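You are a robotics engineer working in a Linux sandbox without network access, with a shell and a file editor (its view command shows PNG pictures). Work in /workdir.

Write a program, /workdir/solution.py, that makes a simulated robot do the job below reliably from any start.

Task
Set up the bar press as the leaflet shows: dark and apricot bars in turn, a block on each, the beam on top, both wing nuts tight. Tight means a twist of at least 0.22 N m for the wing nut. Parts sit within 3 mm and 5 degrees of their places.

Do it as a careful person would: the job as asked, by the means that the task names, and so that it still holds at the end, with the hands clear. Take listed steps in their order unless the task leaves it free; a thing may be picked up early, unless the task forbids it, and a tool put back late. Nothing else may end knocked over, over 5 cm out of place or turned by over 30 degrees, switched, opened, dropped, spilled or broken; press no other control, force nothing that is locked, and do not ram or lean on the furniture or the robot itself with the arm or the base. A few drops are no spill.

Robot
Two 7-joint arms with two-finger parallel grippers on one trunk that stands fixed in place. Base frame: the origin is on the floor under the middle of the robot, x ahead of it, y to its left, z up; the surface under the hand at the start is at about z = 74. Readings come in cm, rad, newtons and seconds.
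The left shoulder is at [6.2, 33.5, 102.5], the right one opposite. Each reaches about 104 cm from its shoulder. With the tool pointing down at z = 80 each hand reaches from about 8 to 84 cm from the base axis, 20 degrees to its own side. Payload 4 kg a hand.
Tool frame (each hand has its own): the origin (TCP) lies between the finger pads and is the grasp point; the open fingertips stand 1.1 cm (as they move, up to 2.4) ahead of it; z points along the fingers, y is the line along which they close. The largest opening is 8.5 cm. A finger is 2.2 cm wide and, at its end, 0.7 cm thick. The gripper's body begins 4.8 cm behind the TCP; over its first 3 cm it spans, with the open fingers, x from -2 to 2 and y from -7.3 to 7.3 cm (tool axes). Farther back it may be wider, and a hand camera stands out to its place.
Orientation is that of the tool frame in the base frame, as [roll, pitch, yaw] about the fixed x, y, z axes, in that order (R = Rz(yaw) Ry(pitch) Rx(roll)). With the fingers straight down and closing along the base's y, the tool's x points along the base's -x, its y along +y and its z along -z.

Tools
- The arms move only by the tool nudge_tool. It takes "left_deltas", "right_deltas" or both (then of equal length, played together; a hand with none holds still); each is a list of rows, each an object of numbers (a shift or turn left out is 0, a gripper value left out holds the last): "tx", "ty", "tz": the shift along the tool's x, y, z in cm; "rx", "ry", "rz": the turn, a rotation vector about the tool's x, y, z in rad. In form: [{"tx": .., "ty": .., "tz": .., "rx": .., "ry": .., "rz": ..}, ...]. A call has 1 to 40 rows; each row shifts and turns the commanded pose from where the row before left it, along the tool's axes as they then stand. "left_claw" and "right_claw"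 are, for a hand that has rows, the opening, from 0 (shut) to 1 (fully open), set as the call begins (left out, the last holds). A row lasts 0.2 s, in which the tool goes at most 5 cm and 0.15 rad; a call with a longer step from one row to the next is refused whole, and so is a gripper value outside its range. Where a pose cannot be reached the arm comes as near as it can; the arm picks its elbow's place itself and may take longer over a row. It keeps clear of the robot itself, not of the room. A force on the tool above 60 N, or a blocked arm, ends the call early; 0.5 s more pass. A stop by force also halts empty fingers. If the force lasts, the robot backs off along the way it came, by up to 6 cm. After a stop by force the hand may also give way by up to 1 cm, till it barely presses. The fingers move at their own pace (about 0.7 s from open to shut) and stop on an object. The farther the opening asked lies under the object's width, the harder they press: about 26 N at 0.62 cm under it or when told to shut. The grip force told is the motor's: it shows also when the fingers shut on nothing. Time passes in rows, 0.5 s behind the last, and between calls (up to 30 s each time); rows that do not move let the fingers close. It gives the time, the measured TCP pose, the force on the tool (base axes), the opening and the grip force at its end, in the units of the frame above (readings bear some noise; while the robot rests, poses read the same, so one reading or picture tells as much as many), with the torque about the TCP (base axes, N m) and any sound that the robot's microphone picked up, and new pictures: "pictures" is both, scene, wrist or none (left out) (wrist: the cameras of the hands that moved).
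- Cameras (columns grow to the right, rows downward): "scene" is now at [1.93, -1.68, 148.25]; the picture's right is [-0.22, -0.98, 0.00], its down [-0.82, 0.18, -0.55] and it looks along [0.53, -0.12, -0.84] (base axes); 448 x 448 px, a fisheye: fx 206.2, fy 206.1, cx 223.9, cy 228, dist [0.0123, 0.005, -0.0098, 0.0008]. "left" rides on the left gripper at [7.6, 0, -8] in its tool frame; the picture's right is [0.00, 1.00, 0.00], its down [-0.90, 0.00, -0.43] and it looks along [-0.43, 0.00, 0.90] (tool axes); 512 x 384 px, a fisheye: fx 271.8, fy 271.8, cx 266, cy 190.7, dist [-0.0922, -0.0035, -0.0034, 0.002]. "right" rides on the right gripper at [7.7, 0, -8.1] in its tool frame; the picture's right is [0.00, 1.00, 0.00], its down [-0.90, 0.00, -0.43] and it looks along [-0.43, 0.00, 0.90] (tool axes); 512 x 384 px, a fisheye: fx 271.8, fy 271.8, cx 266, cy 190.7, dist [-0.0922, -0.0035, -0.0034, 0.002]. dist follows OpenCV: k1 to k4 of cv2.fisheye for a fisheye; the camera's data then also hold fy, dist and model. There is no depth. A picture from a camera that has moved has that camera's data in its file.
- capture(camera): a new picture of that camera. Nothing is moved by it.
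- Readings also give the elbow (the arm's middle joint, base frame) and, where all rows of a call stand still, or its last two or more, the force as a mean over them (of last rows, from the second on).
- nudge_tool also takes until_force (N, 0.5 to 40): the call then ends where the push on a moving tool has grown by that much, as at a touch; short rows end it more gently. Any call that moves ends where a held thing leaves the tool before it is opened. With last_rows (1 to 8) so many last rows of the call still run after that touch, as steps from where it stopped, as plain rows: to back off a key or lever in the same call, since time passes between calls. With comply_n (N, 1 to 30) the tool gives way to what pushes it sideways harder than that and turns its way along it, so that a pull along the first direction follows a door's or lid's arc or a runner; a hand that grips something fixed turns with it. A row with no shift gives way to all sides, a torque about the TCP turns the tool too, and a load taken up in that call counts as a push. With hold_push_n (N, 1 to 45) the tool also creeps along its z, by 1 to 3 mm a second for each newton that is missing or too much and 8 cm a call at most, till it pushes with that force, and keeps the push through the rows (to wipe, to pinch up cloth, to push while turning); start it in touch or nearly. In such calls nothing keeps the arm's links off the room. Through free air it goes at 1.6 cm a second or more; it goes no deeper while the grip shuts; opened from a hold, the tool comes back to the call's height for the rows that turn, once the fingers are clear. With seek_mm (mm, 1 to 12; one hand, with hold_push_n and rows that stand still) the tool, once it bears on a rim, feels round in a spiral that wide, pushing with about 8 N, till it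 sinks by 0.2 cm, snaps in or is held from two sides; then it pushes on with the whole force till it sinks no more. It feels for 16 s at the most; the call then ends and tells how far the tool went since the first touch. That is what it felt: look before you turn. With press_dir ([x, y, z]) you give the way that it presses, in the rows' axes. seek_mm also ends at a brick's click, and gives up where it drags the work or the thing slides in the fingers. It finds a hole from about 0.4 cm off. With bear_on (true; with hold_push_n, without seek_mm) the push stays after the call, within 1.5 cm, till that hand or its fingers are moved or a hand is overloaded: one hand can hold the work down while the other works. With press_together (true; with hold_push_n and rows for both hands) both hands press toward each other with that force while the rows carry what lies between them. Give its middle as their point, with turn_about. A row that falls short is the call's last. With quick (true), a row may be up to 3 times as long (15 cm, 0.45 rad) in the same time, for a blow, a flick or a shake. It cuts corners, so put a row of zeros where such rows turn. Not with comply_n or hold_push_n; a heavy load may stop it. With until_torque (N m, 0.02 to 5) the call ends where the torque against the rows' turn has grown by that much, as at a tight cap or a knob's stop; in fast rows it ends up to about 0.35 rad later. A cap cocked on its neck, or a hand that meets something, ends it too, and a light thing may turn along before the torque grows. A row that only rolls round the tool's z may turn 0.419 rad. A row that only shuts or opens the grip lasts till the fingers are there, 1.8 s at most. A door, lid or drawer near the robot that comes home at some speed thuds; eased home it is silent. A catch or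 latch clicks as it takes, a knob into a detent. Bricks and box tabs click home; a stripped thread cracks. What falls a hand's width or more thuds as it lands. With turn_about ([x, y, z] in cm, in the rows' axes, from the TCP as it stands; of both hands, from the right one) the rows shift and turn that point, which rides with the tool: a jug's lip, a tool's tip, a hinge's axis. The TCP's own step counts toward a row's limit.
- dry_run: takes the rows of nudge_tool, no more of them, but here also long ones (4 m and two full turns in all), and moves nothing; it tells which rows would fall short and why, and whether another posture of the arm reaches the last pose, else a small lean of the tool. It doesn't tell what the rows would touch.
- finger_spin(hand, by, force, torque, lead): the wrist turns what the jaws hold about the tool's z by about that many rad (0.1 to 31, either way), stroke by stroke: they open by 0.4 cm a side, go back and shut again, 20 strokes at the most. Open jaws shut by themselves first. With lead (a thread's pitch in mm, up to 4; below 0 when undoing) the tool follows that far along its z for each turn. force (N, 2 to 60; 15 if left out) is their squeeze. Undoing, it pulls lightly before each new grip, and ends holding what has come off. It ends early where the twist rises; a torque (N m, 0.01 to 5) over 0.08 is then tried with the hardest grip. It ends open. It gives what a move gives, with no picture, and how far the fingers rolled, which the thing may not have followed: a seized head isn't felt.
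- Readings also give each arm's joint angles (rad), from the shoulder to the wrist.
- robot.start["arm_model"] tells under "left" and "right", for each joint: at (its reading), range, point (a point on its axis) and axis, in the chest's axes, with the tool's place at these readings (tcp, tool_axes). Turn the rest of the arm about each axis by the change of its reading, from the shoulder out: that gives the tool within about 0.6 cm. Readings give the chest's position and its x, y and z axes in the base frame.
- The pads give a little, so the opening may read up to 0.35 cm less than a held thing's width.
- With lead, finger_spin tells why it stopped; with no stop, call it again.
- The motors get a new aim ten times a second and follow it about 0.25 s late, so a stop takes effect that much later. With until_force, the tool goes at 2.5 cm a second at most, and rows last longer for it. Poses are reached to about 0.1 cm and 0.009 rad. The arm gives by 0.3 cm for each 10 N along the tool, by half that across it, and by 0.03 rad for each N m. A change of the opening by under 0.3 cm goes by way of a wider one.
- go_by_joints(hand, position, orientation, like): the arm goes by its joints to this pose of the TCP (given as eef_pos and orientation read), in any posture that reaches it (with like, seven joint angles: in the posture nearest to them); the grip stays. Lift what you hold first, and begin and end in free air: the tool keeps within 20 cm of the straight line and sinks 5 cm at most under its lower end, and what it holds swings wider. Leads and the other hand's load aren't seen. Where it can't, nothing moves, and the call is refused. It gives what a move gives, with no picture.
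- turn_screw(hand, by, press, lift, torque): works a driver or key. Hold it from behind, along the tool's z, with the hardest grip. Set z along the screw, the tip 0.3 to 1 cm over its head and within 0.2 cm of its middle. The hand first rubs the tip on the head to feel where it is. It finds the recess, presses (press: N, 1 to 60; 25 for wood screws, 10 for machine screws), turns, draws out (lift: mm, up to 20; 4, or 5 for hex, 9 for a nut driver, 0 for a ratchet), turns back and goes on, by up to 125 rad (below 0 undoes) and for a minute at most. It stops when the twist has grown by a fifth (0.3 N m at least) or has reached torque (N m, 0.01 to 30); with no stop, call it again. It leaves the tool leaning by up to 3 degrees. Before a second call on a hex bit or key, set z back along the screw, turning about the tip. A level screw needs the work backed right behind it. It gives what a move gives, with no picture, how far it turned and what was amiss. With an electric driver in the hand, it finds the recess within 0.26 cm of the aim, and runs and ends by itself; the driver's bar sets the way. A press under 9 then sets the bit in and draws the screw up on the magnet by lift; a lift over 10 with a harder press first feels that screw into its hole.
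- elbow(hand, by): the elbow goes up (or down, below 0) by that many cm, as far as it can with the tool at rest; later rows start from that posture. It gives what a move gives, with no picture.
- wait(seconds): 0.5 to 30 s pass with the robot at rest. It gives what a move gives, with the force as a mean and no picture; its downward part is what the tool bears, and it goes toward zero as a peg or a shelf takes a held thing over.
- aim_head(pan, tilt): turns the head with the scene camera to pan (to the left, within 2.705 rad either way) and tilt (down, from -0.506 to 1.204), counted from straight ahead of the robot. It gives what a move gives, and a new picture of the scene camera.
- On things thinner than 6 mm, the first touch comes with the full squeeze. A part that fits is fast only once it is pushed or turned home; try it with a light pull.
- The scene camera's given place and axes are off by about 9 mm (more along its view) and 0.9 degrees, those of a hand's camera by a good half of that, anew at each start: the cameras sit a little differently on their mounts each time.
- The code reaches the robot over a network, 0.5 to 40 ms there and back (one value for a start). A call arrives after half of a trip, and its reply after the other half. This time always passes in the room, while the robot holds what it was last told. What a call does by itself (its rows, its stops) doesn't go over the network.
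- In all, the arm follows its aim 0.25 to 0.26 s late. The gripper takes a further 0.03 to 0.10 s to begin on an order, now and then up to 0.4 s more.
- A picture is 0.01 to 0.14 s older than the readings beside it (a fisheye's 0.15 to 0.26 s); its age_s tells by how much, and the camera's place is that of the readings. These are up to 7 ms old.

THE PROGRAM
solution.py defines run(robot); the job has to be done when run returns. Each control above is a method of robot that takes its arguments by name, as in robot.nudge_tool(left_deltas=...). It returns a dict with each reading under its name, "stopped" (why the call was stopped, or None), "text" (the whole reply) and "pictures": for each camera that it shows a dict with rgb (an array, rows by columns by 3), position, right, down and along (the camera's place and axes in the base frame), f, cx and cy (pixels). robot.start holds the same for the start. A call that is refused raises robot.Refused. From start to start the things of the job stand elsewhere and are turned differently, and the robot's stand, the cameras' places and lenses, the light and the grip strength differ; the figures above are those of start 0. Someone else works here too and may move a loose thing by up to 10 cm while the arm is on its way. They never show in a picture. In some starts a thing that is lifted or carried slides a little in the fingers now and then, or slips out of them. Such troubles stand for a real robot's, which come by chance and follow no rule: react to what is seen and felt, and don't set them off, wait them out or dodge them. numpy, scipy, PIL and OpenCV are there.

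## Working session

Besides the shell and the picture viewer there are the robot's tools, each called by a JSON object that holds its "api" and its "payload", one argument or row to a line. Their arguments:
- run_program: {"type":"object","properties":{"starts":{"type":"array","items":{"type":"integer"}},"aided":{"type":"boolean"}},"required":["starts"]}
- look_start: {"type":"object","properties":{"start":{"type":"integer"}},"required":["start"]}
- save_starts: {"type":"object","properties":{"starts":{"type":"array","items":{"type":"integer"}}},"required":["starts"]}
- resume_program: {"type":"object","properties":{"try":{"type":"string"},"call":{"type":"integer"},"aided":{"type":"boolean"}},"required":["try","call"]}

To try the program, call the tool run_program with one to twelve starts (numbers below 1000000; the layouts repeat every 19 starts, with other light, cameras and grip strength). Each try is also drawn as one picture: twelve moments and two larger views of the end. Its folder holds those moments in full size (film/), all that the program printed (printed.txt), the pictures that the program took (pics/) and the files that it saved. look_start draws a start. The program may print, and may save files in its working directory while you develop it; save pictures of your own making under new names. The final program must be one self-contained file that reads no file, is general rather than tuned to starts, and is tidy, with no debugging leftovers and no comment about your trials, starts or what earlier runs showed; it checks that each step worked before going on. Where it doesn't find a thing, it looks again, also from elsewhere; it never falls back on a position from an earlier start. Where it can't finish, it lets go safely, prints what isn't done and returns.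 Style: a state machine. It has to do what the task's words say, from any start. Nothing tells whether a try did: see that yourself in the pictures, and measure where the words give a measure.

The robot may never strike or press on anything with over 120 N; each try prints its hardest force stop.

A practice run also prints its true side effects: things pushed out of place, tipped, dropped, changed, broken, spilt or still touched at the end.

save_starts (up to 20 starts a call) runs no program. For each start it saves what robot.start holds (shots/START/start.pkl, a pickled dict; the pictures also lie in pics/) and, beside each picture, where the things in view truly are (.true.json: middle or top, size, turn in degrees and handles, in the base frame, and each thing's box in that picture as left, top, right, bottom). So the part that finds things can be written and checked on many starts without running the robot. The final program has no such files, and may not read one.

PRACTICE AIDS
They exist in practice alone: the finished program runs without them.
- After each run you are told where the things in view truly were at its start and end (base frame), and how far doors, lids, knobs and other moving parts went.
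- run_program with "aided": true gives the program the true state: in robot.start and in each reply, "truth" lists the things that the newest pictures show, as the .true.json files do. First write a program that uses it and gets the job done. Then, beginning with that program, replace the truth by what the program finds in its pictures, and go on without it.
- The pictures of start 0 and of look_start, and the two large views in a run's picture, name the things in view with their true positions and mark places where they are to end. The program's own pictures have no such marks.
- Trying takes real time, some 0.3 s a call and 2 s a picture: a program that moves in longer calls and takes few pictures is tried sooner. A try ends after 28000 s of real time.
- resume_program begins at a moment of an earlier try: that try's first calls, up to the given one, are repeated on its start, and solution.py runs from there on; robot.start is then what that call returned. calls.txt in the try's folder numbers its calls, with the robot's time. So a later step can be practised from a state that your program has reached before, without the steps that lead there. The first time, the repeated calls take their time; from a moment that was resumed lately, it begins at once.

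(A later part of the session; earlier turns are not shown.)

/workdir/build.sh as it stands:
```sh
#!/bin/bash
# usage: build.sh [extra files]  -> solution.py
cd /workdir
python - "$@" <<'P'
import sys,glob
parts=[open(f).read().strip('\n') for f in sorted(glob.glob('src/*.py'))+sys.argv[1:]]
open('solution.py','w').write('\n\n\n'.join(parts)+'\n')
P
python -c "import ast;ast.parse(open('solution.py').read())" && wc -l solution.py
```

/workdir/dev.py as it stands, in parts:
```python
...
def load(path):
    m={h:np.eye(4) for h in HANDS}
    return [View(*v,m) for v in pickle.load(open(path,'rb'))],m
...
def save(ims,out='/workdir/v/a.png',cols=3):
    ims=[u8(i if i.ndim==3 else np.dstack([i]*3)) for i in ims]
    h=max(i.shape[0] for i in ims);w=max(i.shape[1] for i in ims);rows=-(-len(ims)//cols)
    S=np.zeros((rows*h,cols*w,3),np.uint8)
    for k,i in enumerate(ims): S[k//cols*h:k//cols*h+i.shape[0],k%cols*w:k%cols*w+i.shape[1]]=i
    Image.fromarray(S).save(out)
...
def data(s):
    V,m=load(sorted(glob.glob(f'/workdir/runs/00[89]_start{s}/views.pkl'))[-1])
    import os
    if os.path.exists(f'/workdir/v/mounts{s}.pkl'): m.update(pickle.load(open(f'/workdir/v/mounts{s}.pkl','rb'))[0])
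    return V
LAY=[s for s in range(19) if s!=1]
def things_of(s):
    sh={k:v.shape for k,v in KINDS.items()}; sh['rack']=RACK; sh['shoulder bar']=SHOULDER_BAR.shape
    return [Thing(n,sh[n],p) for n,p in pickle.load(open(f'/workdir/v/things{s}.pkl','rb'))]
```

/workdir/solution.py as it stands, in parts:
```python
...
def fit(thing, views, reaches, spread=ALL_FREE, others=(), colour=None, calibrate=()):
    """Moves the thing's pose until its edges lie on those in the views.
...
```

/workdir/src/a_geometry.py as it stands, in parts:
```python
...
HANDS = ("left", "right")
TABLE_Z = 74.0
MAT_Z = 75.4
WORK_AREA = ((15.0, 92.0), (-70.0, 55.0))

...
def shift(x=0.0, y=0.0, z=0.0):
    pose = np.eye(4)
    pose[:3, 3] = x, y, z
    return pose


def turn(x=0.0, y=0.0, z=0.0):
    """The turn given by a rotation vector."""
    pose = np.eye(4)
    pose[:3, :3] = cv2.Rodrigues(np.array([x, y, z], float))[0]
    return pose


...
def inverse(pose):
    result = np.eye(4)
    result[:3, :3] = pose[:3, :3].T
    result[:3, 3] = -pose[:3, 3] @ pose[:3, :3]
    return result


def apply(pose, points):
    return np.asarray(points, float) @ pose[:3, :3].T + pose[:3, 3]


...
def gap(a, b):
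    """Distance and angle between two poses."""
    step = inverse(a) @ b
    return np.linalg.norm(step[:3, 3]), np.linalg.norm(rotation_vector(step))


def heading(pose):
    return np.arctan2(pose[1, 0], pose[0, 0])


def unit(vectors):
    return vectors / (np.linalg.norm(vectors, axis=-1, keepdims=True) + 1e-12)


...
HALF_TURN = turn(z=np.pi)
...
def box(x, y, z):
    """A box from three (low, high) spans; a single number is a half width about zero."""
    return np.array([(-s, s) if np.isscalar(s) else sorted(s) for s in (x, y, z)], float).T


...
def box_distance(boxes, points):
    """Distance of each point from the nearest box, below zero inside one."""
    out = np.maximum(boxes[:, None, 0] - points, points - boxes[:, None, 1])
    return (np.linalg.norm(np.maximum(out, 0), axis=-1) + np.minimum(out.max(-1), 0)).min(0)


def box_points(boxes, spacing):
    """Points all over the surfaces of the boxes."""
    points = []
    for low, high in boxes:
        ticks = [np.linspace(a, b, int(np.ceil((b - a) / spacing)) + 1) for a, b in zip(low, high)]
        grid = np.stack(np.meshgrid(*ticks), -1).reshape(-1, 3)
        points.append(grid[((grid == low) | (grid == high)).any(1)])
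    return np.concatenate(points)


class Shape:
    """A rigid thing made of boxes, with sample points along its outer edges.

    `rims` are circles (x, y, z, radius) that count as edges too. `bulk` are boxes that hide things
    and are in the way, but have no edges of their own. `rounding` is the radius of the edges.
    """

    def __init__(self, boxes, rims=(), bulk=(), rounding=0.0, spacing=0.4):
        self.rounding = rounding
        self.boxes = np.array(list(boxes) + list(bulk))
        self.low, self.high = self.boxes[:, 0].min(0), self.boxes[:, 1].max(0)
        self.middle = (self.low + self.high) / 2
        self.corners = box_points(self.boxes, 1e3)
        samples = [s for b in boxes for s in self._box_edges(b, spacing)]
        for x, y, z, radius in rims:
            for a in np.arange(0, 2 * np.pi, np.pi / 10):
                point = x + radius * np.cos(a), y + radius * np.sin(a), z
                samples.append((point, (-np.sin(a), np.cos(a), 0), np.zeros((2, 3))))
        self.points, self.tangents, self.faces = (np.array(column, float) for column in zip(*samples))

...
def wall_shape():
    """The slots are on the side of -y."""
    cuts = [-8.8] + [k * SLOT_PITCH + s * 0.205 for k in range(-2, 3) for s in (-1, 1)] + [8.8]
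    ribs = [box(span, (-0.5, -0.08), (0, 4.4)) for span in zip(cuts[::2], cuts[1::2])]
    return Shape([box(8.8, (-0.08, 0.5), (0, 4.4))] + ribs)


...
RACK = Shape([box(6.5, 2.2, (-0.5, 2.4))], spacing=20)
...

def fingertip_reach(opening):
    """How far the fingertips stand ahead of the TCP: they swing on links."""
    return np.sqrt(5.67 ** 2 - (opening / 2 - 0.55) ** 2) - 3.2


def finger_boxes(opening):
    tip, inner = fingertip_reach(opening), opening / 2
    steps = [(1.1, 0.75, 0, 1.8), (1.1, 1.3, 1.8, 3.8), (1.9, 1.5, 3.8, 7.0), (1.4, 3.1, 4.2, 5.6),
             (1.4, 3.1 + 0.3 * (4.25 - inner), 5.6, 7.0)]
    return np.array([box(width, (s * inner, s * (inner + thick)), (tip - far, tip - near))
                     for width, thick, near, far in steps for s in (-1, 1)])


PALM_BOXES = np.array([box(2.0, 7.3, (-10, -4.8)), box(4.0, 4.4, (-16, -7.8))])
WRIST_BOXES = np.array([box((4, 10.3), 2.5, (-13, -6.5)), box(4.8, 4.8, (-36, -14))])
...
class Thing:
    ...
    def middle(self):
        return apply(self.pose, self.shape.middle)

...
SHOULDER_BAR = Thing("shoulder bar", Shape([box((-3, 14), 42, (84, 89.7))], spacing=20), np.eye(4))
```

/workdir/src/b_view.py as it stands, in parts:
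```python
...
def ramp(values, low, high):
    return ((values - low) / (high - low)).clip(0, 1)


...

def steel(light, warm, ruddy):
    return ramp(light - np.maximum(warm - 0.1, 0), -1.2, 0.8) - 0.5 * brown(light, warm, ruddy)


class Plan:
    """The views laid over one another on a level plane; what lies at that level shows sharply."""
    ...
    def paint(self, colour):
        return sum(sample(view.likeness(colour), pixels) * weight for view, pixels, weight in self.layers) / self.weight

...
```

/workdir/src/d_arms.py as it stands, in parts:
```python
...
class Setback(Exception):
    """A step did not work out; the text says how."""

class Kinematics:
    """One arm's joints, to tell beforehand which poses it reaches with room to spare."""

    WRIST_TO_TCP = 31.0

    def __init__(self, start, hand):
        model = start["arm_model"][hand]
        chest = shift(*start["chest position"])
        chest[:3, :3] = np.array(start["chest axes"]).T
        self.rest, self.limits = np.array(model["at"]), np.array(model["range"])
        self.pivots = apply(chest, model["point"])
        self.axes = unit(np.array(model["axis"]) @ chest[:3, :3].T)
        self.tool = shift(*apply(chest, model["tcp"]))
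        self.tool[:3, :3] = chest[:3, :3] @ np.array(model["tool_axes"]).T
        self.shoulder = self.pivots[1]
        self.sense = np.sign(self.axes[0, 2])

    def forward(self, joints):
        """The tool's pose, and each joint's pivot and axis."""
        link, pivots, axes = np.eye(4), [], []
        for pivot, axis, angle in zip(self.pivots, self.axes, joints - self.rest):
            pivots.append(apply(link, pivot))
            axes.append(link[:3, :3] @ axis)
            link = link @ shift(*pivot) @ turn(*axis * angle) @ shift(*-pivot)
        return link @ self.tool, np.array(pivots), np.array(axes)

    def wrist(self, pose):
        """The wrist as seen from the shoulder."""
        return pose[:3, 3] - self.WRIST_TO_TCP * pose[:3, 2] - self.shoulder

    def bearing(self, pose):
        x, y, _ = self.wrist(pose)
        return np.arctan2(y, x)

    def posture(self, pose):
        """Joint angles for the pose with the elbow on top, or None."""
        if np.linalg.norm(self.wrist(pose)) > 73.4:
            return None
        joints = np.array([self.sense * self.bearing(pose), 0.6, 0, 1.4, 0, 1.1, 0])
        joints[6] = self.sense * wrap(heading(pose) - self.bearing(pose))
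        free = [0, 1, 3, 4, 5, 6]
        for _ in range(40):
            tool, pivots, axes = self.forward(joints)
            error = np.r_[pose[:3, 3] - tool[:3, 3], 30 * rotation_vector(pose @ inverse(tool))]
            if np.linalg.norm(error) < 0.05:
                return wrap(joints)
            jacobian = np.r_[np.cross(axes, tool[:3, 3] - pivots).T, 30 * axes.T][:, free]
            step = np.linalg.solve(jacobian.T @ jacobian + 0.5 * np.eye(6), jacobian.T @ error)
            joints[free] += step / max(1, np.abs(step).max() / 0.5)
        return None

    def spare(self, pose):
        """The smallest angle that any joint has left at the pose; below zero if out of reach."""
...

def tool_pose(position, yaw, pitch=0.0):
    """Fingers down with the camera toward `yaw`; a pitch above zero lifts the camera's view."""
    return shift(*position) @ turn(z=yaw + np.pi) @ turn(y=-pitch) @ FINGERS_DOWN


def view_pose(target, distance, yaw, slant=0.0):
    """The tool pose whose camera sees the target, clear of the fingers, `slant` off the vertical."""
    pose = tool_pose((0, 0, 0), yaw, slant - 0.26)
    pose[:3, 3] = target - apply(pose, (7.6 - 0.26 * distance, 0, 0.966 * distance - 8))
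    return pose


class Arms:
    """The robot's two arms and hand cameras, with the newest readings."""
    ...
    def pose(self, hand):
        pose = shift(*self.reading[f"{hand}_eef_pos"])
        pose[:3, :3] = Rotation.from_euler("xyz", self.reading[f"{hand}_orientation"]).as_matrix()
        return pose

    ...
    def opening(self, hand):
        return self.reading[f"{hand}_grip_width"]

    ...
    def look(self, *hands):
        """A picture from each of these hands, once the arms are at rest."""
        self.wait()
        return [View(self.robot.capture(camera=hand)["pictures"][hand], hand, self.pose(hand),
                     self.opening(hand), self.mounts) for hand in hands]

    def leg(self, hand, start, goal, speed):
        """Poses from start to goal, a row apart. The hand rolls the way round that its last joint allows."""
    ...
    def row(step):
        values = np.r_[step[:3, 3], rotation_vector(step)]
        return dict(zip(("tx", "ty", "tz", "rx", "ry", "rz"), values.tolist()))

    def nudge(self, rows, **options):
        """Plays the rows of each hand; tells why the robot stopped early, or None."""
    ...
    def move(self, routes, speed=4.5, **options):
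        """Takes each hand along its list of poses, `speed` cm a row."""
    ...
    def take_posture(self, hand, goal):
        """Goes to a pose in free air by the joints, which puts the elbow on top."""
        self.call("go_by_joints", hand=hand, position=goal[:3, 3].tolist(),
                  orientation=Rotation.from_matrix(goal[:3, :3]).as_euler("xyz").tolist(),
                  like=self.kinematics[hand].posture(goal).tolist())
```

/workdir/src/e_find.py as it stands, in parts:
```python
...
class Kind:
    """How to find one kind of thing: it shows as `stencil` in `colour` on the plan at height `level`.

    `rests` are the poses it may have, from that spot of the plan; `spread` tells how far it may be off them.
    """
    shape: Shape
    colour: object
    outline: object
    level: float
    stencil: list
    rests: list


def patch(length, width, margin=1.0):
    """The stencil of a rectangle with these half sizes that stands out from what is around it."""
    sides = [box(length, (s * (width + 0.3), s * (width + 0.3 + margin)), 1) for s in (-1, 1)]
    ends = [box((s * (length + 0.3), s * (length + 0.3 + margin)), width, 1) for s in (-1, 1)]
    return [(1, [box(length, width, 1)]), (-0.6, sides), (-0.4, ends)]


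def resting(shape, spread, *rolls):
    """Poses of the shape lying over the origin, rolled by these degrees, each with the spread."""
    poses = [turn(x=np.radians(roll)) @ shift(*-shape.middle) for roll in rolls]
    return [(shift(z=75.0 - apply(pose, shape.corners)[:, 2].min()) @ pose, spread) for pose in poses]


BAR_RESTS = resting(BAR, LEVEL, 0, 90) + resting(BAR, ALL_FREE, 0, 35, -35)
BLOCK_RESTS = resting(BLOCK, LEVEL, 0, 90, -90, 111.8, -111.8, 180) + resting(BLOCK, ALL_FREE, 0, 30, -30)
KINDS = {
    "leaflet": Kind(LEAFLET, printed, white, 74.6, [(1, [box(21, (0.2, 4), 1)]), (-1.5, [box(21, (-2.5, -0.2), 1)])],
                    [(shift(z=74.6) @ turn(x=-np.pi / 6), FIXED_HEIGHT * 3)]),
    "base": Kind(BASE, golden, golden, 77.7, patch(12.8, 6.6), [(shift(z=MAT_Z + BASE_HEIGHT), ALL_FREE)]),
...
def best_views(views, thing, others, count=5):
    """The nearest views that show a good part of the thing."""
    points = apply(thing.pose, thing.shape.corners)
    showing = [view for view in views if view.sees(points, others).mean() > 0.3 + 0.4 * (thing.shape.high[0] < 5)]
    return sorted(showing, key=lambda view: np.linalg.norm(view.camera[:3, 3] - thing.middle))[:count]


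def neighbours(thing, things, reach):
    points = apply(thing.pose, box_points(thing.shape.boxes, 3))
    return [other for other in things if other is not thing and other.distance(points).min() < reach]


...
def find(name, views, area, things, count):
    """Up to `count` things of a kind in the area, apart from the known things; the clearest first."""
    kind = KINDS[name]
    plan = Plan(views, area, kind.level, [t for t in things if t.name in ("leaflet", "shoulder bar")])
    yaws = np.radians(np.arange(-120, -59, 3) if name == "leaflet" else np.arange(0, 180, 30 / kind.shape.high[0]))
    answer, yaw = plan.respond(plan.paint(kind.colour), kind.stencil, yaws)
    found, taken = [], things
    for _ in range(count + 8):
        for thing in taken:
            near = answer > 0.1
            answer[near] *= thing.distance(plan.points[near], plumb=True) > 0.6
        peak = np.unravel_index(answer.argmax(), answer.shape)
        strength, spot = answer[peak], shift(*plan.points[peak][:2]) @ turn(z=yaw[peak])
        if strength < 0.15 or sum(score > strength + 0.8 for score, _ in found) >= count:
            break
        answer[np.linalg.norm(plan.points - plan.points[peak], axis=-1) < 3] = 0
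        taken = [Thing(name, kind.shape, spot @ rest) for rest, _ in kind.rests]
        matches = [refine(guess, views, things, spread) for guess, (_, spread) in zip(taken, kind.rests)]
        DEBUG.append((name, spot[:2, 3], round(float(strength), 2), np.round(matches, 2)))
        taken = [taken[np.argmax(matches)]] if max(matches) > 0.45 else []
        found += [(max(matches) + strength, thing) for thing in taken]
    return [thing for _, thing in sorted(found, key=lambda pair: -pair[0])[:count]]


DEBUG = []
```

View /workdir/v/a.png

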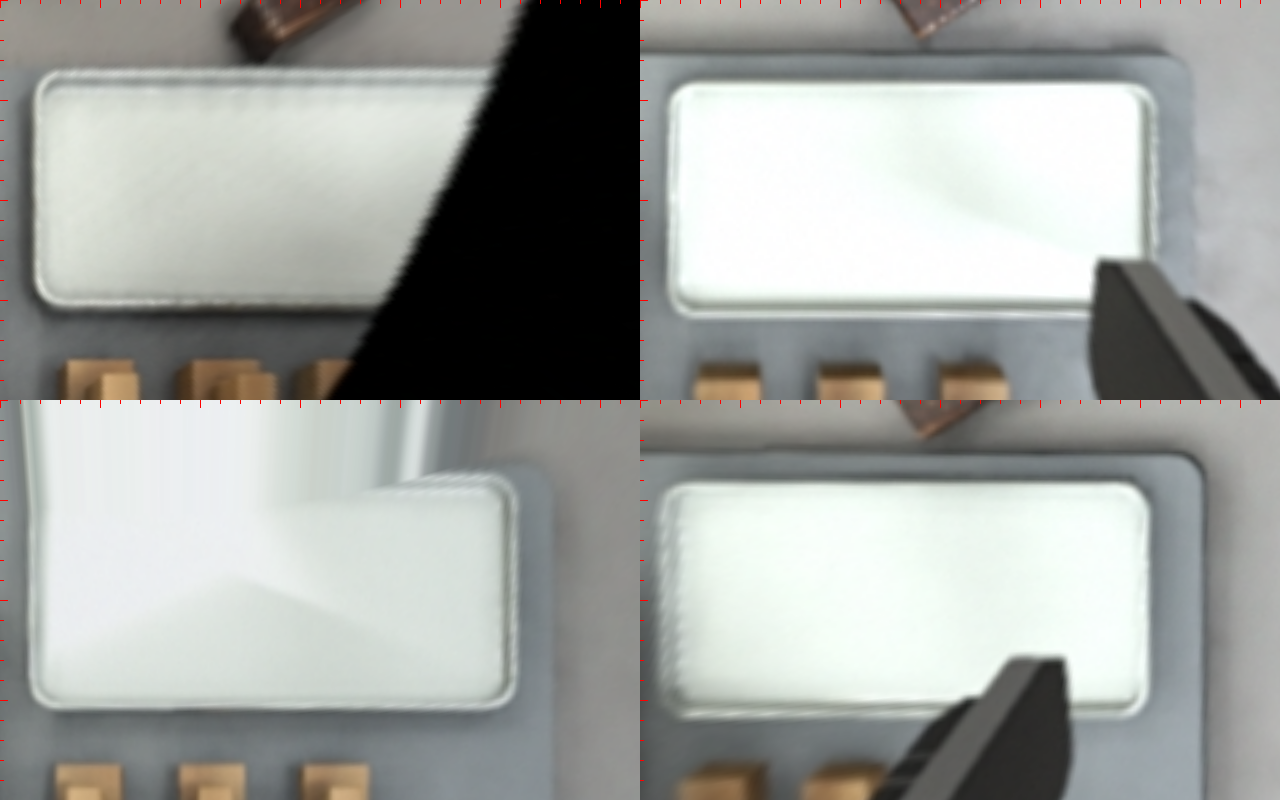

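```bash
cd /workdir && python - <<'E'
s=open('src/d_arms.py').read()
a=s.index("class Kinematics"); b=s.index("def tool_pose")
s=s[:a]+'''class Kinematics:
    """One arm with its elbow on top, to tell beforehand which poses it reaches."""

    UPPER_ARM, FOREARM, WRIST_TO_TCP = 42.1, 31.4, 31.0

    def __init__(self, start, hand):
        model = start["arm_model"][hand]
        chest = shift(*start["chest position"])
        chest[:3, :3] = np.array(start["chest axes"]).T
        self.limits = np.array(model["range"])
        self.shoulder = apply(chest, [*model["point"][0][:2], model["point"][1][2]])
        self.sense = np.sign(model["axis"][0][2])

    def wrist(self, pose):
        """The wrist as seen from the shoulder."""
        return pose[:3, 3] - self.WRIST_TO_TCP * pose[:3, 2] - self.shoulder

    def bearing(self, pose):
        x, y, _ = self.wrist(pose)
        return np.arctan2(y, x)

    def posture(self, pose):
        """The seven joint angles for a pose; the arm is stretched out if the pose is too far."""
        wrist, upper, fore = self.wrist(pose), self.UPPER_ARM, self.FOREARM
        bend = np.arccos(np.clip((wrist @ wrist - upper ** 2 - fore ** 2) / (2 * upper * fore), -1, 1))
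        lean = np.arctan2(np.hypot(*wrist[:2]), wrist[2]) - np.arctan2(fore * np.sin(bend), upper + fore * np.cos(bend))
        hand = inverse(turn(z=self.bearing(pose)) @ turn(y=lean + bend)) @ pose @ HALF_TURN
        twist, flex, roll = np.arctan2(hand[1, 2], hand[0, 2]), np.arccos(hand[2, 2]), np.arctan2(hand[2, 1], -hand[2, 0])
        return np.array([self.sense * self.bearing(pose), lean, 0, bend, -self.sense * twist, flex, -self.sense * roll])

    def spare(self, pose):
        """How much room the joints have left at the pose, in rad; below zero if it is too little."""
        joints = self.posture(pose)
        low = np.maximum(self.limits[:, 0] + 0.2, (-2.0, -9, -9, -9, -1.7, 0.2, -9))
        high = np.minimum(self.limits[:, 1] - (0, 0.2, 0, 0.05, 0, 0.1, 0.2), (2.0, 9, 9, 9, 1.7, 9, 9))
        return min((joints - low).min(), (high - joints).min())

    def within_reach(self, pose):
        """The pose, drawn level toward the shoulder as far as is needed to reach it easily."""
        wrist = self.wrist(pose)
        excess = np.hypot(*wrist[:2]) - np.sqrt(72.0 ** 2 - wrist[2] ** 2)
        return shift(*-max(excess, 0) * unit(wrist[:2])) @ pose


'''+s[b:]
s+='''
    def settle(self, hand, goal, tolerance=0.025):
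        """Creeps up on a pose in free air until the readings agree with it."""
        for _ in range(5):
            distance, angle = gap(self.pose(hand), goal)
            if distance < tolerance and angle < tolerance / 8:
                break
            self.nudge({hand: [self.row(inverse(self.pose(hand)) @ goal)]})

    def set_opening(self, hand, opening):
        self.nudge({hand: [{}]}, **{f"{hand}_claw": float(np.clip(opening / FULL_OPENING, 0, 1))})
'''
open('src/d_arms.py','w').write(s)
s=open('src/a_geometry.py').read()
s=s.replace("TABLE_Z = 74.0","FULL_OPENING = 8.5\nTABLE_Z = 74.0")
a=s.index("def box_points"); b=s.index("class Shape")
s=s[:a]+'''def wireframe(boxes, spacing):
    """Points along the edges of the boxes."""
    points = []
    for low, high in boxes:
        for k in range(3):
            ticks = [np.linspace(low[i], high[i], 2 + (i == k) * int((high[i] - low[i]) / spacing)) for i in range(3)]
            points.append(np.stack(np.meshgrid(*ticks), -1).reshape(-1, 3))
    return np.concatenate(points)


'''+s[b:]
s=s.replace("self.corners = box_points(self.boxes, 1e3)","self.corners, self.wire = np.unique(wireframe(self.boxes, 1e3), axis=0), wireframe(self.boxes, spacing)")
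s=s.replace('''

def fingertip_reach''','''MAT = Shape([box(42, 18, (-1.4, 0))], spacing=1.5)
TRAY = Shape([box(12, 5.75, (0, 0.4))] + [box(12, (s * 5.35, s * 5.75), (0.4, 1.2)) for s in (-1, 1)]
             + [box((s * 11.6, s * 12), 5.35, (0.4, 1.2)) for s in (-1, 1)], spacing=0.8)


def fingertip_reach''',1)
open('src/a_geometry.py','w').write(s)
s=open('src/e_find.py').read()
s=s.replace("box_points(thing.shape.boxes, 3)","wireframe(thing.shape.boxes, 3)")
s=s.replace("    rests: list\n","    rests: list\n    yaws: tuple = (0, 180)\n")
s=s.replace('''np.radians(np.arange(-120, -59, 3) if name == "leaflet" else np.arange(0, 180, 30 / kind.shape.high[0]))''','''np.radians(np.arange(*kind.yaws, max(1.5, 30 / kind.shape.high[0])))''')
s=s.replace("FIXED_HEIGHT * 3)]),",'''FIXED_HEIGHT * 3)], (-120, -60)),
    "mat": Kind(MAT, bluish, None, MAT_Z, frame(42, 18), [(shift(z=MAT_Z), FIXED_HEIGHT)], (70, 110)),
    "tray": Kind(TRAY, white, white, 76.2, patch(12, 5.75), [(shift(z=MAT_Z), FIXED_HEIGHT)]),''')
s=s.replace('''def resting(''','''def frame(length, width):
    """The stencil of a band just inside a rectangle against the band just outside."""
    def band(near, far):
        return ([box(length, (s * (width + near), s * (width + far)), 1) for s in (-1, 1)]
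                + [box((s * (length + near), s * (length + far)), width, 1) for s in (-1, 1)])
    return [(1, band(-0.3, -1.8)), (-1, band(0.3, 1.8))]


def resting(''')
open('src/e_find.py','w').write(s)
s=open('src/b_view.py').read()
s=s.replace('''def steel(''','''def bluish(light, warm, ruddy):
    return ramp(-warm, -0.12, 0.18)


def busy(light, warm, ruddy):
    """Small glints and shades, as on a shiny nut."""
    return np.sqrt(np.maximum(cv2.cornerMinEigenVal(np.float32(light.clip(-1.2, 1)), 9, 3), 0))


def steel(''')
open('src/b_view.py','w').write(s)
E
cat > t2.py <<'E'
exec(open('/workdir/dev.py').read())
st=pickle.load(open('shots/0/start.pkl','rb'))
for h in HANDS:
    k=Kinematics(st,h); print(k.shoulder)
    for v in data(2):
        if v.hand==h: print(k.posture(v.tool),round(k.spare(v.tool),2))
print(''.join(l for l in open('runs/009_start2/log.txt') if 'None' not in l and ('left' in l)))
for s in LAY:
    V=data(s); T=things_of(s); DEBUG.clear(); t0=time.time()
    m=find('mat',V,WORK_AREA,[SHOULDER_BAR]+[t for t in T if t.name=='leaflet'],1); d=list(DEBUG[:2]); DEBUG.clear()
    tr=find('tray',V,WORK_AREA,[SHOULDER_BAR]+[t for t in T if t.name=='leaflet'],1)
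    print(s,[(x[2],x[3]) for x in d+DEBUG[:2]],[(t.pose[:2,3],round(np.degrees(heading(t.pose)),1)) for t in m+tr],round(time.time()-t0))
E
python t2.py | sed 's/array//g'
```

```text
[  6.    32.98 102.5 ]
[-0.14 -0.17  0.    2.11 -0.03  1.04  0.16] 0.37
[-0.06  0.48  0.    1.33 -0.    1.16  0.06] 0.78
[ 0.43  0.6   0.    1.11  0.07  1.28 -0.44] 0.67
[ 0.81  0.07  0.    1.89  0.14  1.07 -0.86] 0.59
[0.6  0.6  0.   1.36 0.26 1.16 1.61] 0.78
[ 0.41  0.51  0.    1.48 -0.    1.04  0.01] 0.84
[ 0.25  0.61  0.    1.33 -0.2   1.19 -1.66] 0.75
[  6.02 -33.02 102.5 ]
[ 0.66 -0.03  0.    1.99  0.12  1.05 -0.71] 0.49
[ 0.32  0.54  0.    1.22  0.05  1.21 -0.35] 0.73
[-0.22  0.51  0.    1.27 -0.04  1.19  0.23] 0.75
[-0.46 -0.11  0.    2.06 -0.09  1.04  0.5 ] 0.42
[ 0.55  0.92  0.    0.74 -0.24  1.45 -1.7 ] 0.49
[ 0.72  0.8   0.    0.93  0.    1.3  -0.  ] 0.64
[0.84 0.91 0.   0.73 0.19 1.46 1.77] 0.48
survey left 18.7 [0.08  0.004] [-0.09 -0.17  0.05  2.11 -0.02  1.03  0.14] [-0.14 -0.17  0.    2.11 -0.03  1.03  0.15]
survey left 22.5 [0.143 0.006] [-0.06  0.48 -0.    1.32 -0.    1.16  0.06] [-0.06  0.48  0.    1.32 -0.01  1.17  0.07]
survey left 26.1 [0.199 0.005] [ 0.42  0.6  -0.01  1.11  0.08  1.28 -0.45] [ 0.43  0.6   0.    1.11  0.07  1.27 -0.44]
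survey left 29.8 [0.127 0.004] [ 0.69  0.07 -0.12  1.89  0.15  1.08 -0.87] [ 0.8   0.06  0.    1.89  0.14  1.07 -0.86]
cal left 36.0 [0.244 0.005] [ 0.39  0.63 -0.37  1.35  0.49  1.22  1.44] [0.61 0.6  0.   1.36 0.26 1.16 1.61]
cal left 41.6 [0.15  0.002] [ 0.39  0.51 -0.02  1.48  0.01  1.04  0.  ] [ 0.4   0.51  0.    1.47 -0.    1.04  0.01]
cal left 47.0 [0.104 0.004] [ 0.45  0.61  0.36  1.34 -0.42  1.24 -1.5 ] [ 0.25  0.6   0.    1.33 -0.2   1.18 -1.66]
park left 51.6 [0.098 0.005] [ 0.    0.02  0.31  1.83 -0.01  1.3   0.31] [-0.3   0.03  0.    1.82  0.    1.29  0.3 ]

0 [(0.24, ([0.53])), (0.2, ([0.32])), (0.64, ([0.71]))] [(([53.45, -4.15]), np.float64(87.9)), (([ 63.46, -32.06]), np.float64(87.9))] 12
2 [(0.28, ([0.6])), (0.24, ([0.21])), (0.55, ([0.68]))] [(([52.3 , 11.08]), np.float64(89.9)), (([ 63.37, -16.49]), np.float64(90.2))] 11
3 [(0.33, ([0.63])), (0.25, ([0.3])), (0.64, ([0.7]))] [(([47.07,  6.15]), np.float64(90.1)), (([ 58.17, -21.49]), np.float64(90.0))] 10
4 [(0.32, ([0.62])), (0.23, ([0.31])), (0.51, ([0.6]))] [(([52.33, -4.07]), np.float64(89.9)), (([ 63.33, -31.64]), np.float64(90.2))] 10
5 [(0.27, ([0.56])), (0.24, ([0.17])), (0.45, ([0.59])), (0.27, ([0.32]))] [(([38.04,  1.44]), np.float64(88.4)), (([ 48.32, -26.29]), np.float64(88.4))] 12
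6 [(0.33, ([0.55])), (0.21, ([0.18])), (0.64, ([0.58]))] [(([41.43,  2.59]), np.float64(89.5)), (([ 52.31, -25.07]), np.float64(89.5))] 14
7 [(0.32, ([0.3])), (0.26, ([0.52])), (0.74, ([0.64]))] [(([51.76, 11.95]), np.float64(91.2)), (([ 63.47, -15.44]), np.float64(91.3))] 12
8 [(0.23, ([0.18])), (0.23, ([0.42])), (0.56, ([0.62]))] [(([ 48.36, -21.47]), np.float64(89.9))] 12
9 [(0.35, ([0.64])), (0.24, ([0.2])), (0.5, ([0.61]))] [(([52.18,  0.95]), np.float64(90.0)), (([ 63.29, -26.61]), np.float64(90.1))] 14
10 [(0.29, ([0.4])), (0.25, ([0.15])), (0.59, ([0.55]))] [(([ 53.92, -21.75]), np.float64(91.8))] 13
11 [(0.31, ([0.52])), (0.22, ([0.22])), (0.7, ([0.69]))] [(([57.41,  1.36]), np.float64(90.5)), (([ 68.73, -26.12]), np.float64(90.4))] 12
12 [(0.3, ([0.54])), (0.28, ([0.22])), (0.6, ([0.43])), (0.39, ([0.42]))] [(([42.19,  0.84]), np.float64(89.9)), (([ 53.36, -26.56]), np.float64(90.6))] 17
13 [(0.34, ([0.63])), (0.26, ([0.24])), (0.62, ([0.66]))] [(([52.25,  0.98]), np.float64(90.0)), (([ 63.4 , -26.55]), np.float64(90.2))] 15
14 [(0.29, ([0.56])), (0.2, ([0.13])), (0.63, ([0.53])), (0.39, ([0.14]))] [(([47.19, -9.08]), np.float64(90.0)), (([ 58.33, -36.59]), np.float64(90.0))] 13
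15 [(0.24, ([0.45])), (0.23, ([0.43])), (0.76, ([0.55]))] [(([ 53.47, -31.59]), np.float64(90.2))] 11
16 [(0.26, ([0.33])), (0.25, ([0.25])), (0.73, ([0.54]))] [(([ 53.19, -21.56]), np.float64(90.0))] 10
17 [(0.34, ([0.37])), (0.29, ([0.41])), (0.61, ([0.59]))] [(([42.45,  5.31]), np.float64(90.3)), (([ 53.58, -25.35]), np.float64(90.7))] 10
18 [(0.32, ([0.68])), (0.24, ([0.23])), (0.66, ([0.66]))] [(([52.18, -3.92]), np.float64(90.1)), (([ 63.33, -31.42]), np.float64(90.0))] 11
```

```bash
cd /workdir && sed -i 's/"mat": Kind(MAT, bluish, None,/"mat": Kind(MAT, bluish, bluish,/' src/e_find.py && cat > t2.py <<'E'
exec(open('/workdir/dev.py').read())
ims=[]
for s in (7,8,10,15,16,17):
    V=data(s); T=things_of(s); DEBUG.clear(); t0=time.time()
    m=find('mat',V,WORK_AREA,[SHOULDER_BAR]+[t for t in T if t.name=='leaflet'],1)
    print(s,[(x[1],x[2],x[3]) for x in DEBUG[:3]],[(t.pose[:2,3],round(np.degrees(heading(t.pose)),1)) for t in m],round(time.time()-t0))
    ims.append(Plan(V,WORK_AREA,75.4,[SHOULDER_BAR]).paint(bluish)[::-1,::-1]*255)
save(ims)
E
python t2.py | sed 's/array//g'
```

```text
7 [(([51.12, 54.88]), 0.32, ([0.36])), (([51.62, 11.38]), 0.26, ([0.5])), (([55.38, 54.88]), 0.24, ([0.21]))] [(([51.78, 11.98]), np.float64(91.2))] 9
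8 [(([ 38.12, -15.88]), 0.23, ([0.21])), (([37.62,  5.88]), 0.23, ([0.46])), (([37.88, 48.88]), 0.19, ([0.15]))] [(([37.02,  6.03]), np.float64(89.6))] 8
10 [(([42.38,  5.38]), 0.29, ([0.31])), (([41.88, 48.88]), 0.25, ([0.17])), (([41.88, 31.38]), 0.23, ([0.29]))] [] 9
15 [(([42.38, -4.12]), 0.24, ([0.44])), (([ 42.38, -25.38]), 0.23, ([0.43])), (([ 42.12, -59.38]), 0.19, ([0.27]))] [] 9
16 [(([42.12,  5.88]), 0.26, ([0.31])), (([42.12, 48.12]), 0.25, ([0.13])), (([ 42.12, -15.88]), 0.23, ([0.36]))] [] 8
17 [(([42.38,  1.88]), 0.34, ([0.37])), (([ 42.38, -20.12]), 0.29, ([0.4])), (([ 21.38, -20.38]), 0.24, ([0.17]))] [(([42.2 ,  1.99]), np.float64(90.8))] 8
```

View /workdir/v/a.png

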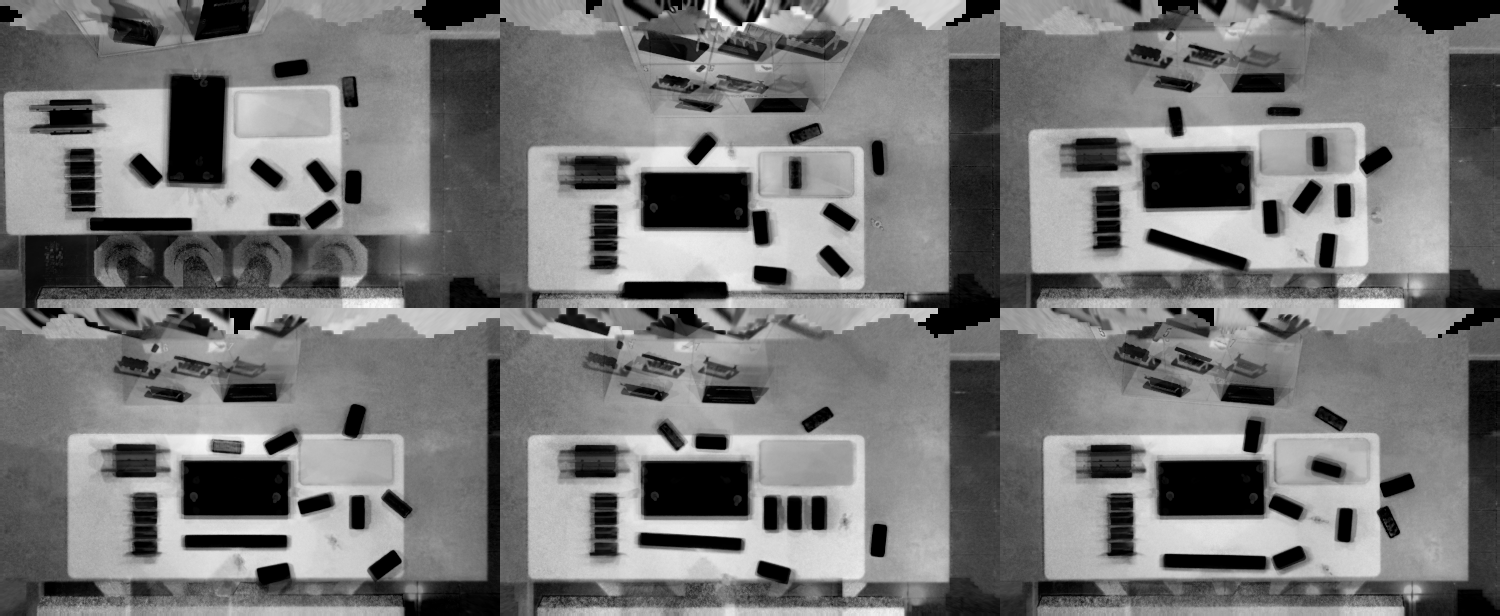

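```bash
cd /workdir && python - <<'E'
s=open('src/a_geometry.py').read()
s=s.replace("WORK_AREA = ((15.0, 92.0), (-70.0, 55.0))","WORK_AREA = ((15.0, 92.0), (-70.0, 62.0))")
s=s.replace('''def finger_boxes(opening):
    tip, inner = fingertip_reach(opening), opening / 2
''','''def finger_boxes(opening, closing_to=None):
    """The fingers at this opening, with their tips as far ahead as they will be once they close."""
    tip, inner = fingertip_reach(closing_to or opening), opening / 2
''')
s=s.replace("(0, 4.4))] + ribs)","(0, 4.4))] + ribs)")
s+='''TABLE = Thing("table", Shape([box((19, 120), 90, (70, TABLE_Z))], spacing=50), np.eye(4))


def clearance(boxes, pose, things):
    """How near a body made of boxes comes to any of the things; below zero if it cuts into one."""
    wire, nearest = apply(pose, wireframe(boxes, 0.5)), 3.0
    low, high = wire.min(0) - nearest, wire.max(0) + nearest
    for thing in things:
        corners = apply(thing.pose, thing.shape.corners)
        if (corners.min(0) < high).all() and (corners.max(0) > low).all():
            below = wire[wire[:, 2] < corners[:, 2].max() + nearest]
            edges = apply(inverse(pose) @ thing.pose, thing.shape.wire)
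            nearest = min(nearest, thing.distance(below).min(), box_distance(boxes, edges).min())
    return nearest


def hand_boxes(opening, closing_to=None):
    return np.concatenate([finger_boxes(opening, closing_to), PALM_BOXES, WRIST_BOXES + [[-0.4], [0.4]]])
'''
open('src/a_geometry.py','w').write(s)
s=open('src/e_find.py').read()
a=s.index("def frame("); b=s.index("def resting(")
s=s[:a]+s[b:]
s=s.replace('Kind(MAT, bluish, bluish, MAT_Z, frame(42, 18), [(shift(z=MAT_Z), FIXED_HEIGHT)], (70, 110))','Kind(MAT, bluish, bluish, MAT_Z, MAT_STENCIL, [(shift(z=MAT_Z), FIXED_HEIGHT)], (70, 110), 0.15)')
s=s.replace("BAR_RESTS =",'''MAT_STENCIL = [(2 * side, [box(42, (s * 18, s * (18 - 2 * side)), 1) for s in (-1, 1)]) for side in (1, -1)]
MAT_STENCIL += [(2 * side, [box((s * 42, s * (42 - 3 * side)), 18, 1) for s in (-1, 1)]) for side in (1, -1)]
BAR_RESTS =''',1)
s=s.replace("    yaws: tuple = (0, 180)\n","    yaws: tuple = (0, 180)\n    least_match: float = 0.45\n").replace("if max(matches) > 0.45 else","if max(matches) > kind.least_match else")
s=s.replace('Kind(TRAY, white, white, 76.2, patch(12, 5.75), [(shift(z=MAT_Z), FIXED_HEIGHT)])','Kind(TRAY, white, white, 76.2, patch(12, 5.75), [(shift(z=MAT_Z), FIXED_HEIGHT)], least_match=0.3)')
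s=s.replace("""        for thing in taken:
            near = answer > 0.1
            answer[near] *= thing.distance(plan.points[near], plumb=True) > 0.6""","""        for thing in taken:
            near = answer > 0.1
            if thing.name == name or thing.name not in GROUND and name not in GROUND:
                answer[near] *= thing.distance(plan.points[near], plumb=True) > 0.6""")
s=s.replace("KINDS = {",'GROUND = ("table", "mat", "tray")\nKINDS = {')
s=s.replace("if other is not thing and other.distance","if other is not thing and other.name not in GROUND and other.distance")
open('src/e_find.py','w').write(s)
E
cat > src/g_cell.py <<'E'
# ---------------------------------------------------------------- moving about the table

PARKS = {"left": tool_pose((32, 48, 104), 0.5), "right": tool_pose((32, -48, 104), -0.5)}
CARRY_Z = 94.0


class Cell:
    """The arms among the known things. One hand works while the other is parked."""

    def __init__(self, robot):
        self.arms = Arms(robot)
        self.things = [TABLE, SHOULDER_BAR]
        self.busy = set(HANDS)

    def named(self, *names):
        return [thing for thing in self.things if thing.name in names]

    def is_free(self, hand, pose, opening=FULL_OPENING, margin=1.0):
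        return (self.arms.kinematics[hand].spare(pose) > 0
                and clearance(hand_boxes(opening), pose, self.things) > margin)

    def raised(self, hand, pose, height):
        return self.arms.kinematics[hand].within_reach(shift(z=max(0, height - pose[2, 3])) @ pose)

    def route(self, hand, goal):
        """Up, across and down; higher across if the leaflet is in the way."""
        start = self.arms.pose(hand)
        distance, angle = gap(start, goal)
        if distance < 3 and angle < 0.2:
            return [goal]
        for height in (CARRY_Z, CARRY_Z + 7, CARRY_Z + 14):
            up, over = self.raised(hand, start, height), self.raised(hand, goal, height)
            across = self.arms.leg(hand, up, over, 4.5)
            if all(clearance(hand_boxes(FULL_OPENING), pose, self.named("leaflet")) > 1 for pose in across[::2]):
                break
        return [pose for pose, end in ((up, start), (over, goal)) if gap(pose, end)[0] > 0.5] + [goal]

    def park(self, hand):
        if hand in self.busy:
            self.go(hand, PARKS[hand])
            self.busy.remove(hand)

    def go(self, hand, goal, **options):
        stopped = self.arms.move({hand: self.route(hand, goal)}, **options)
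        if stopped:
            raise Setback(f"the {hand} arm was stopped on its way: {stopped}")

    def travel(self, hand, goal, **options):
        """Takes the hand to a pose in free air, with the other hand out of the way."""
        self.park(other_hand(hand))
        self.busy.add(hand)
        self.go(hand, goal, **options)
        if gap(self.arms.pose(hand), goal)[0] > 1.5:
            raise Setback(f"the {hand} arm did not get where it should")

    def look_from(self, hand, pose):
        self.travel(hand, pose)
        return self.arms.look(hand)[0]

    def vantage(self, hand, target, distance, yaws, slants, sideways=0.0):
        """The first free pose that shows the target; yaws count from the way the shoulder faces it."""
        x, y, _ = target - self.arms.kinematics[hand].shoulder
        for yaw, slant, farther in itertools.product(yaws, slants, (0, 5)):
            pose = view_pose(target, distance + farther, np.arctan2(y, x) + yaw, slant) @ shift(y=sideways)
            if self.is_free(hand, pose):
                return pose
        return None


def other_hand(hand):
    return HANDS[1 - HANDS.index(hand)]
E
cat > src/h_job.py <<'E'
# ---------------------------------------------------------------- the job

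SURVEY = {"left": [(36, 36), (64, 36), (64, 10), (36, 10)], "right": [(36, -16), (64, -16), (64, -44), (36, -44)]}
STOCK = {"wall": 2, "plate": 5, "beam": 1, "apricot bar": 2, "block": 4, "dark bar": 2}


class Job(Cell):
    """Each state is a method that gives the next one."""

    def __init__(self, robot):
        super().__init__(robot)
        self.views, self.base = [], None

    def sweep(self, back=0.0):
        views = []
        for spots in zip(*SURVEY.values()):
            poses = {hand: view_pose(np.array([x - back, y, MAT_Z]), 36, 0, 0.09 + back / 30)
                     for hand, (x, y) in zip(HANDS, spots)}
            if views:
                self.arms.move({hand: [pose] for hand, pose in poses.items()})
            else:
                for hand, pose in poses.items():
                    self.arms.take_posture(hand, pose)
            views += self.arms.look(*HANDS)
        self.busy = set(HANDS)
        return views

    def survey(self):
        self.views = self.sweep()
        for name in ("leaflet", "base"):
            self.things += find(name, self.views, WORK_AREA, self.things, 1)
        self.base, = self.named("base")
        return self.calibrate

    def calibrate(self):
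        for hand in reversed(HANDS):
            for yaw, slant in ((1.9, 0.5), (0, 0.15), (-1.9, 0.45)):
                pose = self.vantage(hand, self.base.pose[:3, 3], 27, yaw * np.array([1, 0.7, 0.4]),
                                    slant + np.array([0, 0.2, 0.4]))
                if pose is not None:
                    self.views.append(self.look_from(hand, pose))
        views = best_views(self.views, self.base, [], 12)
        fit(self.base, views, (20, 14, 10, 6), colour=golden, calibrate=HANDS)
        match = fit(self.base, views, (4, 3, 2, 2), calibrate=HANDS)
        log("calibrated", match, self.base.pose[:3, 3], heading(self.base.pose))
        return self.take_stock

    def take_stock(self):
        for name in ("mat", "tray"):
            self.things += find(name, self.views, WORK_AREA, self.things, 1)
        for name, count in STOCK.items():
            found = find(name, self.views, WORK_AREA, self.things, count)
            self.things += found
            if name == "plate":
                self.things += [Thing("rack", RACK, thing.pose) for thing in self.named("wall", "plate")]
            log(name, [thing.middle.round(1).tolist() for thing in found])
        return None
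E
cat > devrun.py <<'E'
import pickle, os, time, traceback
np.set_printoptions(precision=2, suppress=True, linewidth=200)
LOG = open('log.txt', 'w')
JOB = []
def log(*a):
    print(f"[{JOB[0].arms.reading['clock']:.0f}s #{JOB[0].arms.robot.calls}]", *[round(float(x), 3) if isinstance(x, (float, np.floating)) else x for x in a], file=LOG, flush=True)
class Counted:
    def __init__(self, robot): self.r, self.calls, self.start, self.Refused, self.shots = robot, 0, robot.start, robot.Refused, []
    def __getattr__(self, name):
        def call(**k):
            self.calls += 1
            reply = getattr(self.r, name)(**k)
            if name == 'capture':
                A = JOB[0].arms; h = k['camera']
                pickle.dump((reply['pictures'][h], h, A.pose(h), A.opening(h)), open(f'view{self.calls:04d}.pkl', 'wb'))
            return reply
        return call
E
cat > ex6.py <<'E'
def run(robot):
    job = Job(Counted(robot)); JOB.append(job)
    state = job.survey
    while state: state = state()
    pickle.dump(job.arms.mounts, open('mounts.pkl','wb'))
    log(os.getcwd(), os.path.exists('/workdir/runs'), os.listdir('.')[:5])
    for xy, z in (((38.1,-38.6),74.8), ((28.6,-20.4),76.4)):
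        t = np.array([*xy, z])
        for yaw, slant in ((-1.6,.75),(-.8,.5),(0,.26),(0,.9),(.8,.5),(1.6,.75)):
            p = job.vantage('right', t, 14, [yaw], [slant])
            if p is not None: job.look_from('right', p); log('view', xy, yaw, slant)
E
./build.sh devrun.py ex6.py
```

```text
917 solution.py
```

{"api": "run_program", "payload": {
  "starts": [10]
}}

```text
start 10: the program crashed; ended at 149 s after 56 calls; force stops 0; side effects: none; picture: runs/010_start10/film.png
truly, at the start (base frame, cm): press base middle [46.8, 5.5, 80.7], turned -89.0 degrees; side wall middle [50.9, 30.6, 78.1], turned -89.0 degrees; side wall middle [55.7, 30.7, 78.1], turned -89.0 degrees; cross plate middle [30.6, 27.7, 77.6], turned -89.0 degrees; cross plate middle [34.0, 27.7, 77.6], turned -89.0 degrees; cross plate middle [37.3, 27.8, 77.6], turned -89.0 degrees; cross plate middle [40.7, 27.9, 77.6], turned -89.0 degrees; cross plate middle [44.1, 28.0, 77.6], turned -89.0 degrees; dark bar middle [64.1, -16.1, 75.5], turned -151.0 degrees; press block middle [37.7, -12.6, 77.2], turned 93.0 degrees; apricot bar middle [54.0, -24.6, 76.8], turned -89.0 degrees; press block middle [42.6, -21.8, 77.2], turned -125.0 degrees; dark bar middle [61.3, 10.8, 76.1], turned -83.0 degrees; press block middle [29.6, -26.9, 77.2], turned 84.0 degrees; apricot bar middle [51.8, -39.1, 75.8], turned 33.0 degrees; press block middle [41.7, -31.1, 77.2], turned -89.0 degrees
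truly, at the end (base frame, cm): press base middle [46.8, 5.5, 80.7], turned -89.0 degrees; side wall middle [50.9, 30.6, 78.1], turned -89.0 degrees; side wall middle [55.7, 30.7, 78.1], turned -89.0 degrees; cross plate middle [30.6, 27.7, 77.6], turned -89.0 degrees; cross plate middle [34.0, 27.7, 77.6], turned -89.0 degrees; cross plate middle [37.3, 27.8, 77.6], turned -89.0 degrees; cross plate middle [40.7, 27.9, 77.6], turned -89.0 degrees; cross plate middle [44.1, 28.0, 77.6], turned -89.0 degrees; dark bar middle [64.1, -16.1, 75.5], turned -151.0 degrees; press block middle [37.7, -12.6, 77.2], turned 93.0 degrees; apricot bar middle [54.0, -24.6, 76.8], turned -89.0 degrees; press block middle [42.6, -21.8, 77.2], turned -125.0 degrees; dark bar middle [61.3, 10.8, 76.1], turned -83.0 degrees; press block middle [29.6, -26.9, 77.2], turned 84.0 degrees; apricot bar middle [51.8, -39.1, 75.8], turned 33.0 degrees; press block middle [41.7, -31.1, 77.2], turned -89.0 degrees
Traceback (most recent call last):
  File "solution.py", line 916, in run
    p = job.vantage('right', t, 14, [yaw], [slant])
  File "solution.py", line 820, in vantage
    if self.is_free(hand, pose):
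       ~~~~~~~~~~~~^^^^^^^^^^^^
  File "solution.py", line 775, in is_free
    and clearance(hand_boxes(opening), pose, self.things) > margin)
        ~~~~~~~~~^^^^^^^^^^^^^^^^^^^^^^^^^^^^^^^^^^^^^^^^
  File "solution.py", line 236, in clearance
    nearest = min(nearest, thing.distance(below).min(), box_distance(boxes, edges).min())
                           ~~~~~~~~~~~~~~~~~~~~~~~~~^^
ValueError: zero-size array to reduction operation minimum which has no identity
```

```bash
cd /workdir && sed -i 's/thing.distance(below).min(), box/thing.distance(below).min(initial=nearest), box/' src/a_geometry.py && ./build.sh devrun.py ex6.py && cat runs/010_start10/log.txt; head -c 1500 runs/010_start10/calls.txt; ls runs/010_start10 | head -30 | tr '\n' ' '
```

```text
917 solution.py
[76s #37] calibrated 0.944 [46.89  5.59 77.73] 1.593
[76s #37] wall [[50.9, 30.7, 78.1], [55.7, 30.8, 78.1]]
[76s #37] plate [[37.4, 27.8, 77.6], [23.6, -25.5, 77.6], [40.8, 27.8, 77.6], [44.2, 28.1, 77.6], [34.0, 27.7, 77.6]]
[76s #37] beam [[29.8, 5.7, 76.1]]
[76s #37] apricot bar [[54.1, -24.6, 76.7], [51.9, -39.1, 75.7]]
[76s #37] block [[41.7, -31.1, 77.1], [37.8, -12.6, 77.2], [42.7, -21.8, 77.1], [29.6, -26.8, 77.1]]
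[76s #37] dark bar [[61.5, 10.9, 75.8], [31.5, 28.1, 75.7]]
[76s #37] /workdir/runs/010_start10 True ['log.txt', '.link', 'view0004.pkl', 'view0027.pkl', 'mounts.pkl']
[118s #41] view (38.1, -38.6) -1.6 0.75
[124s #44] view (38.1, -38.6) -0.8 0.5
[131s #47] view (38.1, -38.6) 0 0.26
[136s #50] view (38.1, -38.6) 0 0.9
[143s #53] view (38.1, -38.6) 0.8 0.5
[149s #56] view (38.1, -38.6) 1.6 0.75
1 8.2 s go_by_joints
2 18.1 s go_by_joints
3 19.1 s wait
4 19.1 s capture
5 19.1 s capture
6 21.6 s nudge_tool
7 22.6 s wait
8 22.6 s capture
9 22.6 s capture
10 25.2 s nudge_tool
11 26.2 s wait
12 26.2 s capture
13 26.2 s capture
14 28.8 s nudge_tool
15 29.8 s wait
16 29.8 s capture
17 29.8 s capture
18 39.7 s nudge_tool
19 45.3 s nudge_tool
20 46.3 s wait
21 46.3 s capture
22 50.9 s nudge_tool
23 51.9 s wait
24 51.9 s capture
25 56.3 s nudge_tool
26 57.3 s wait
27 57.3 s capture
28 60.9 s nudge_tool
29 64.3 s nudge_tool
30 65.3 s wait
31 65.3 s capture
32 69.9 s nudge_tool
33 70.9 s wait
34 70.9 s capture
35 75.3 s nudge_tool
36 76.4 s wait
37 76.4 s capture
38 112.1 s nudge_tool
39 117.0 s nudge_tool
40 118.0 s wait
41 118.0 s capture
42 123.2 s nudge_tool
43 124.2 s wait
44 124.2 s capture
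45 129.6 s nudge_tool
46 130.6 s wait
47 130.6 s capture
48 135.4 s nudge_tool
49 136.4 s wait
50 136.4 s capture
51 141.8 s nudge_tool
52 142.8 s wait
53 142.8 s capture
54 148.1 s nudge_tool
55 149.1 s wait
56 149.1 s capture
calls.txt film film.png log.txt mounts.pkl pics printed.txt solution.py view0004.pkl view0005.pkl view0008.pkl view0009.pkl view0012.pkl view0013.pkl view0016.pkl view0017.pkl view0021.pkl view0024.pkl view0027.pkl view0031.pkl view0034.pkl view0037.pkl view0041.pkl view0044.pkl view0047.pkl view0050.pkl view0053.pkl view0056.pkl 
```

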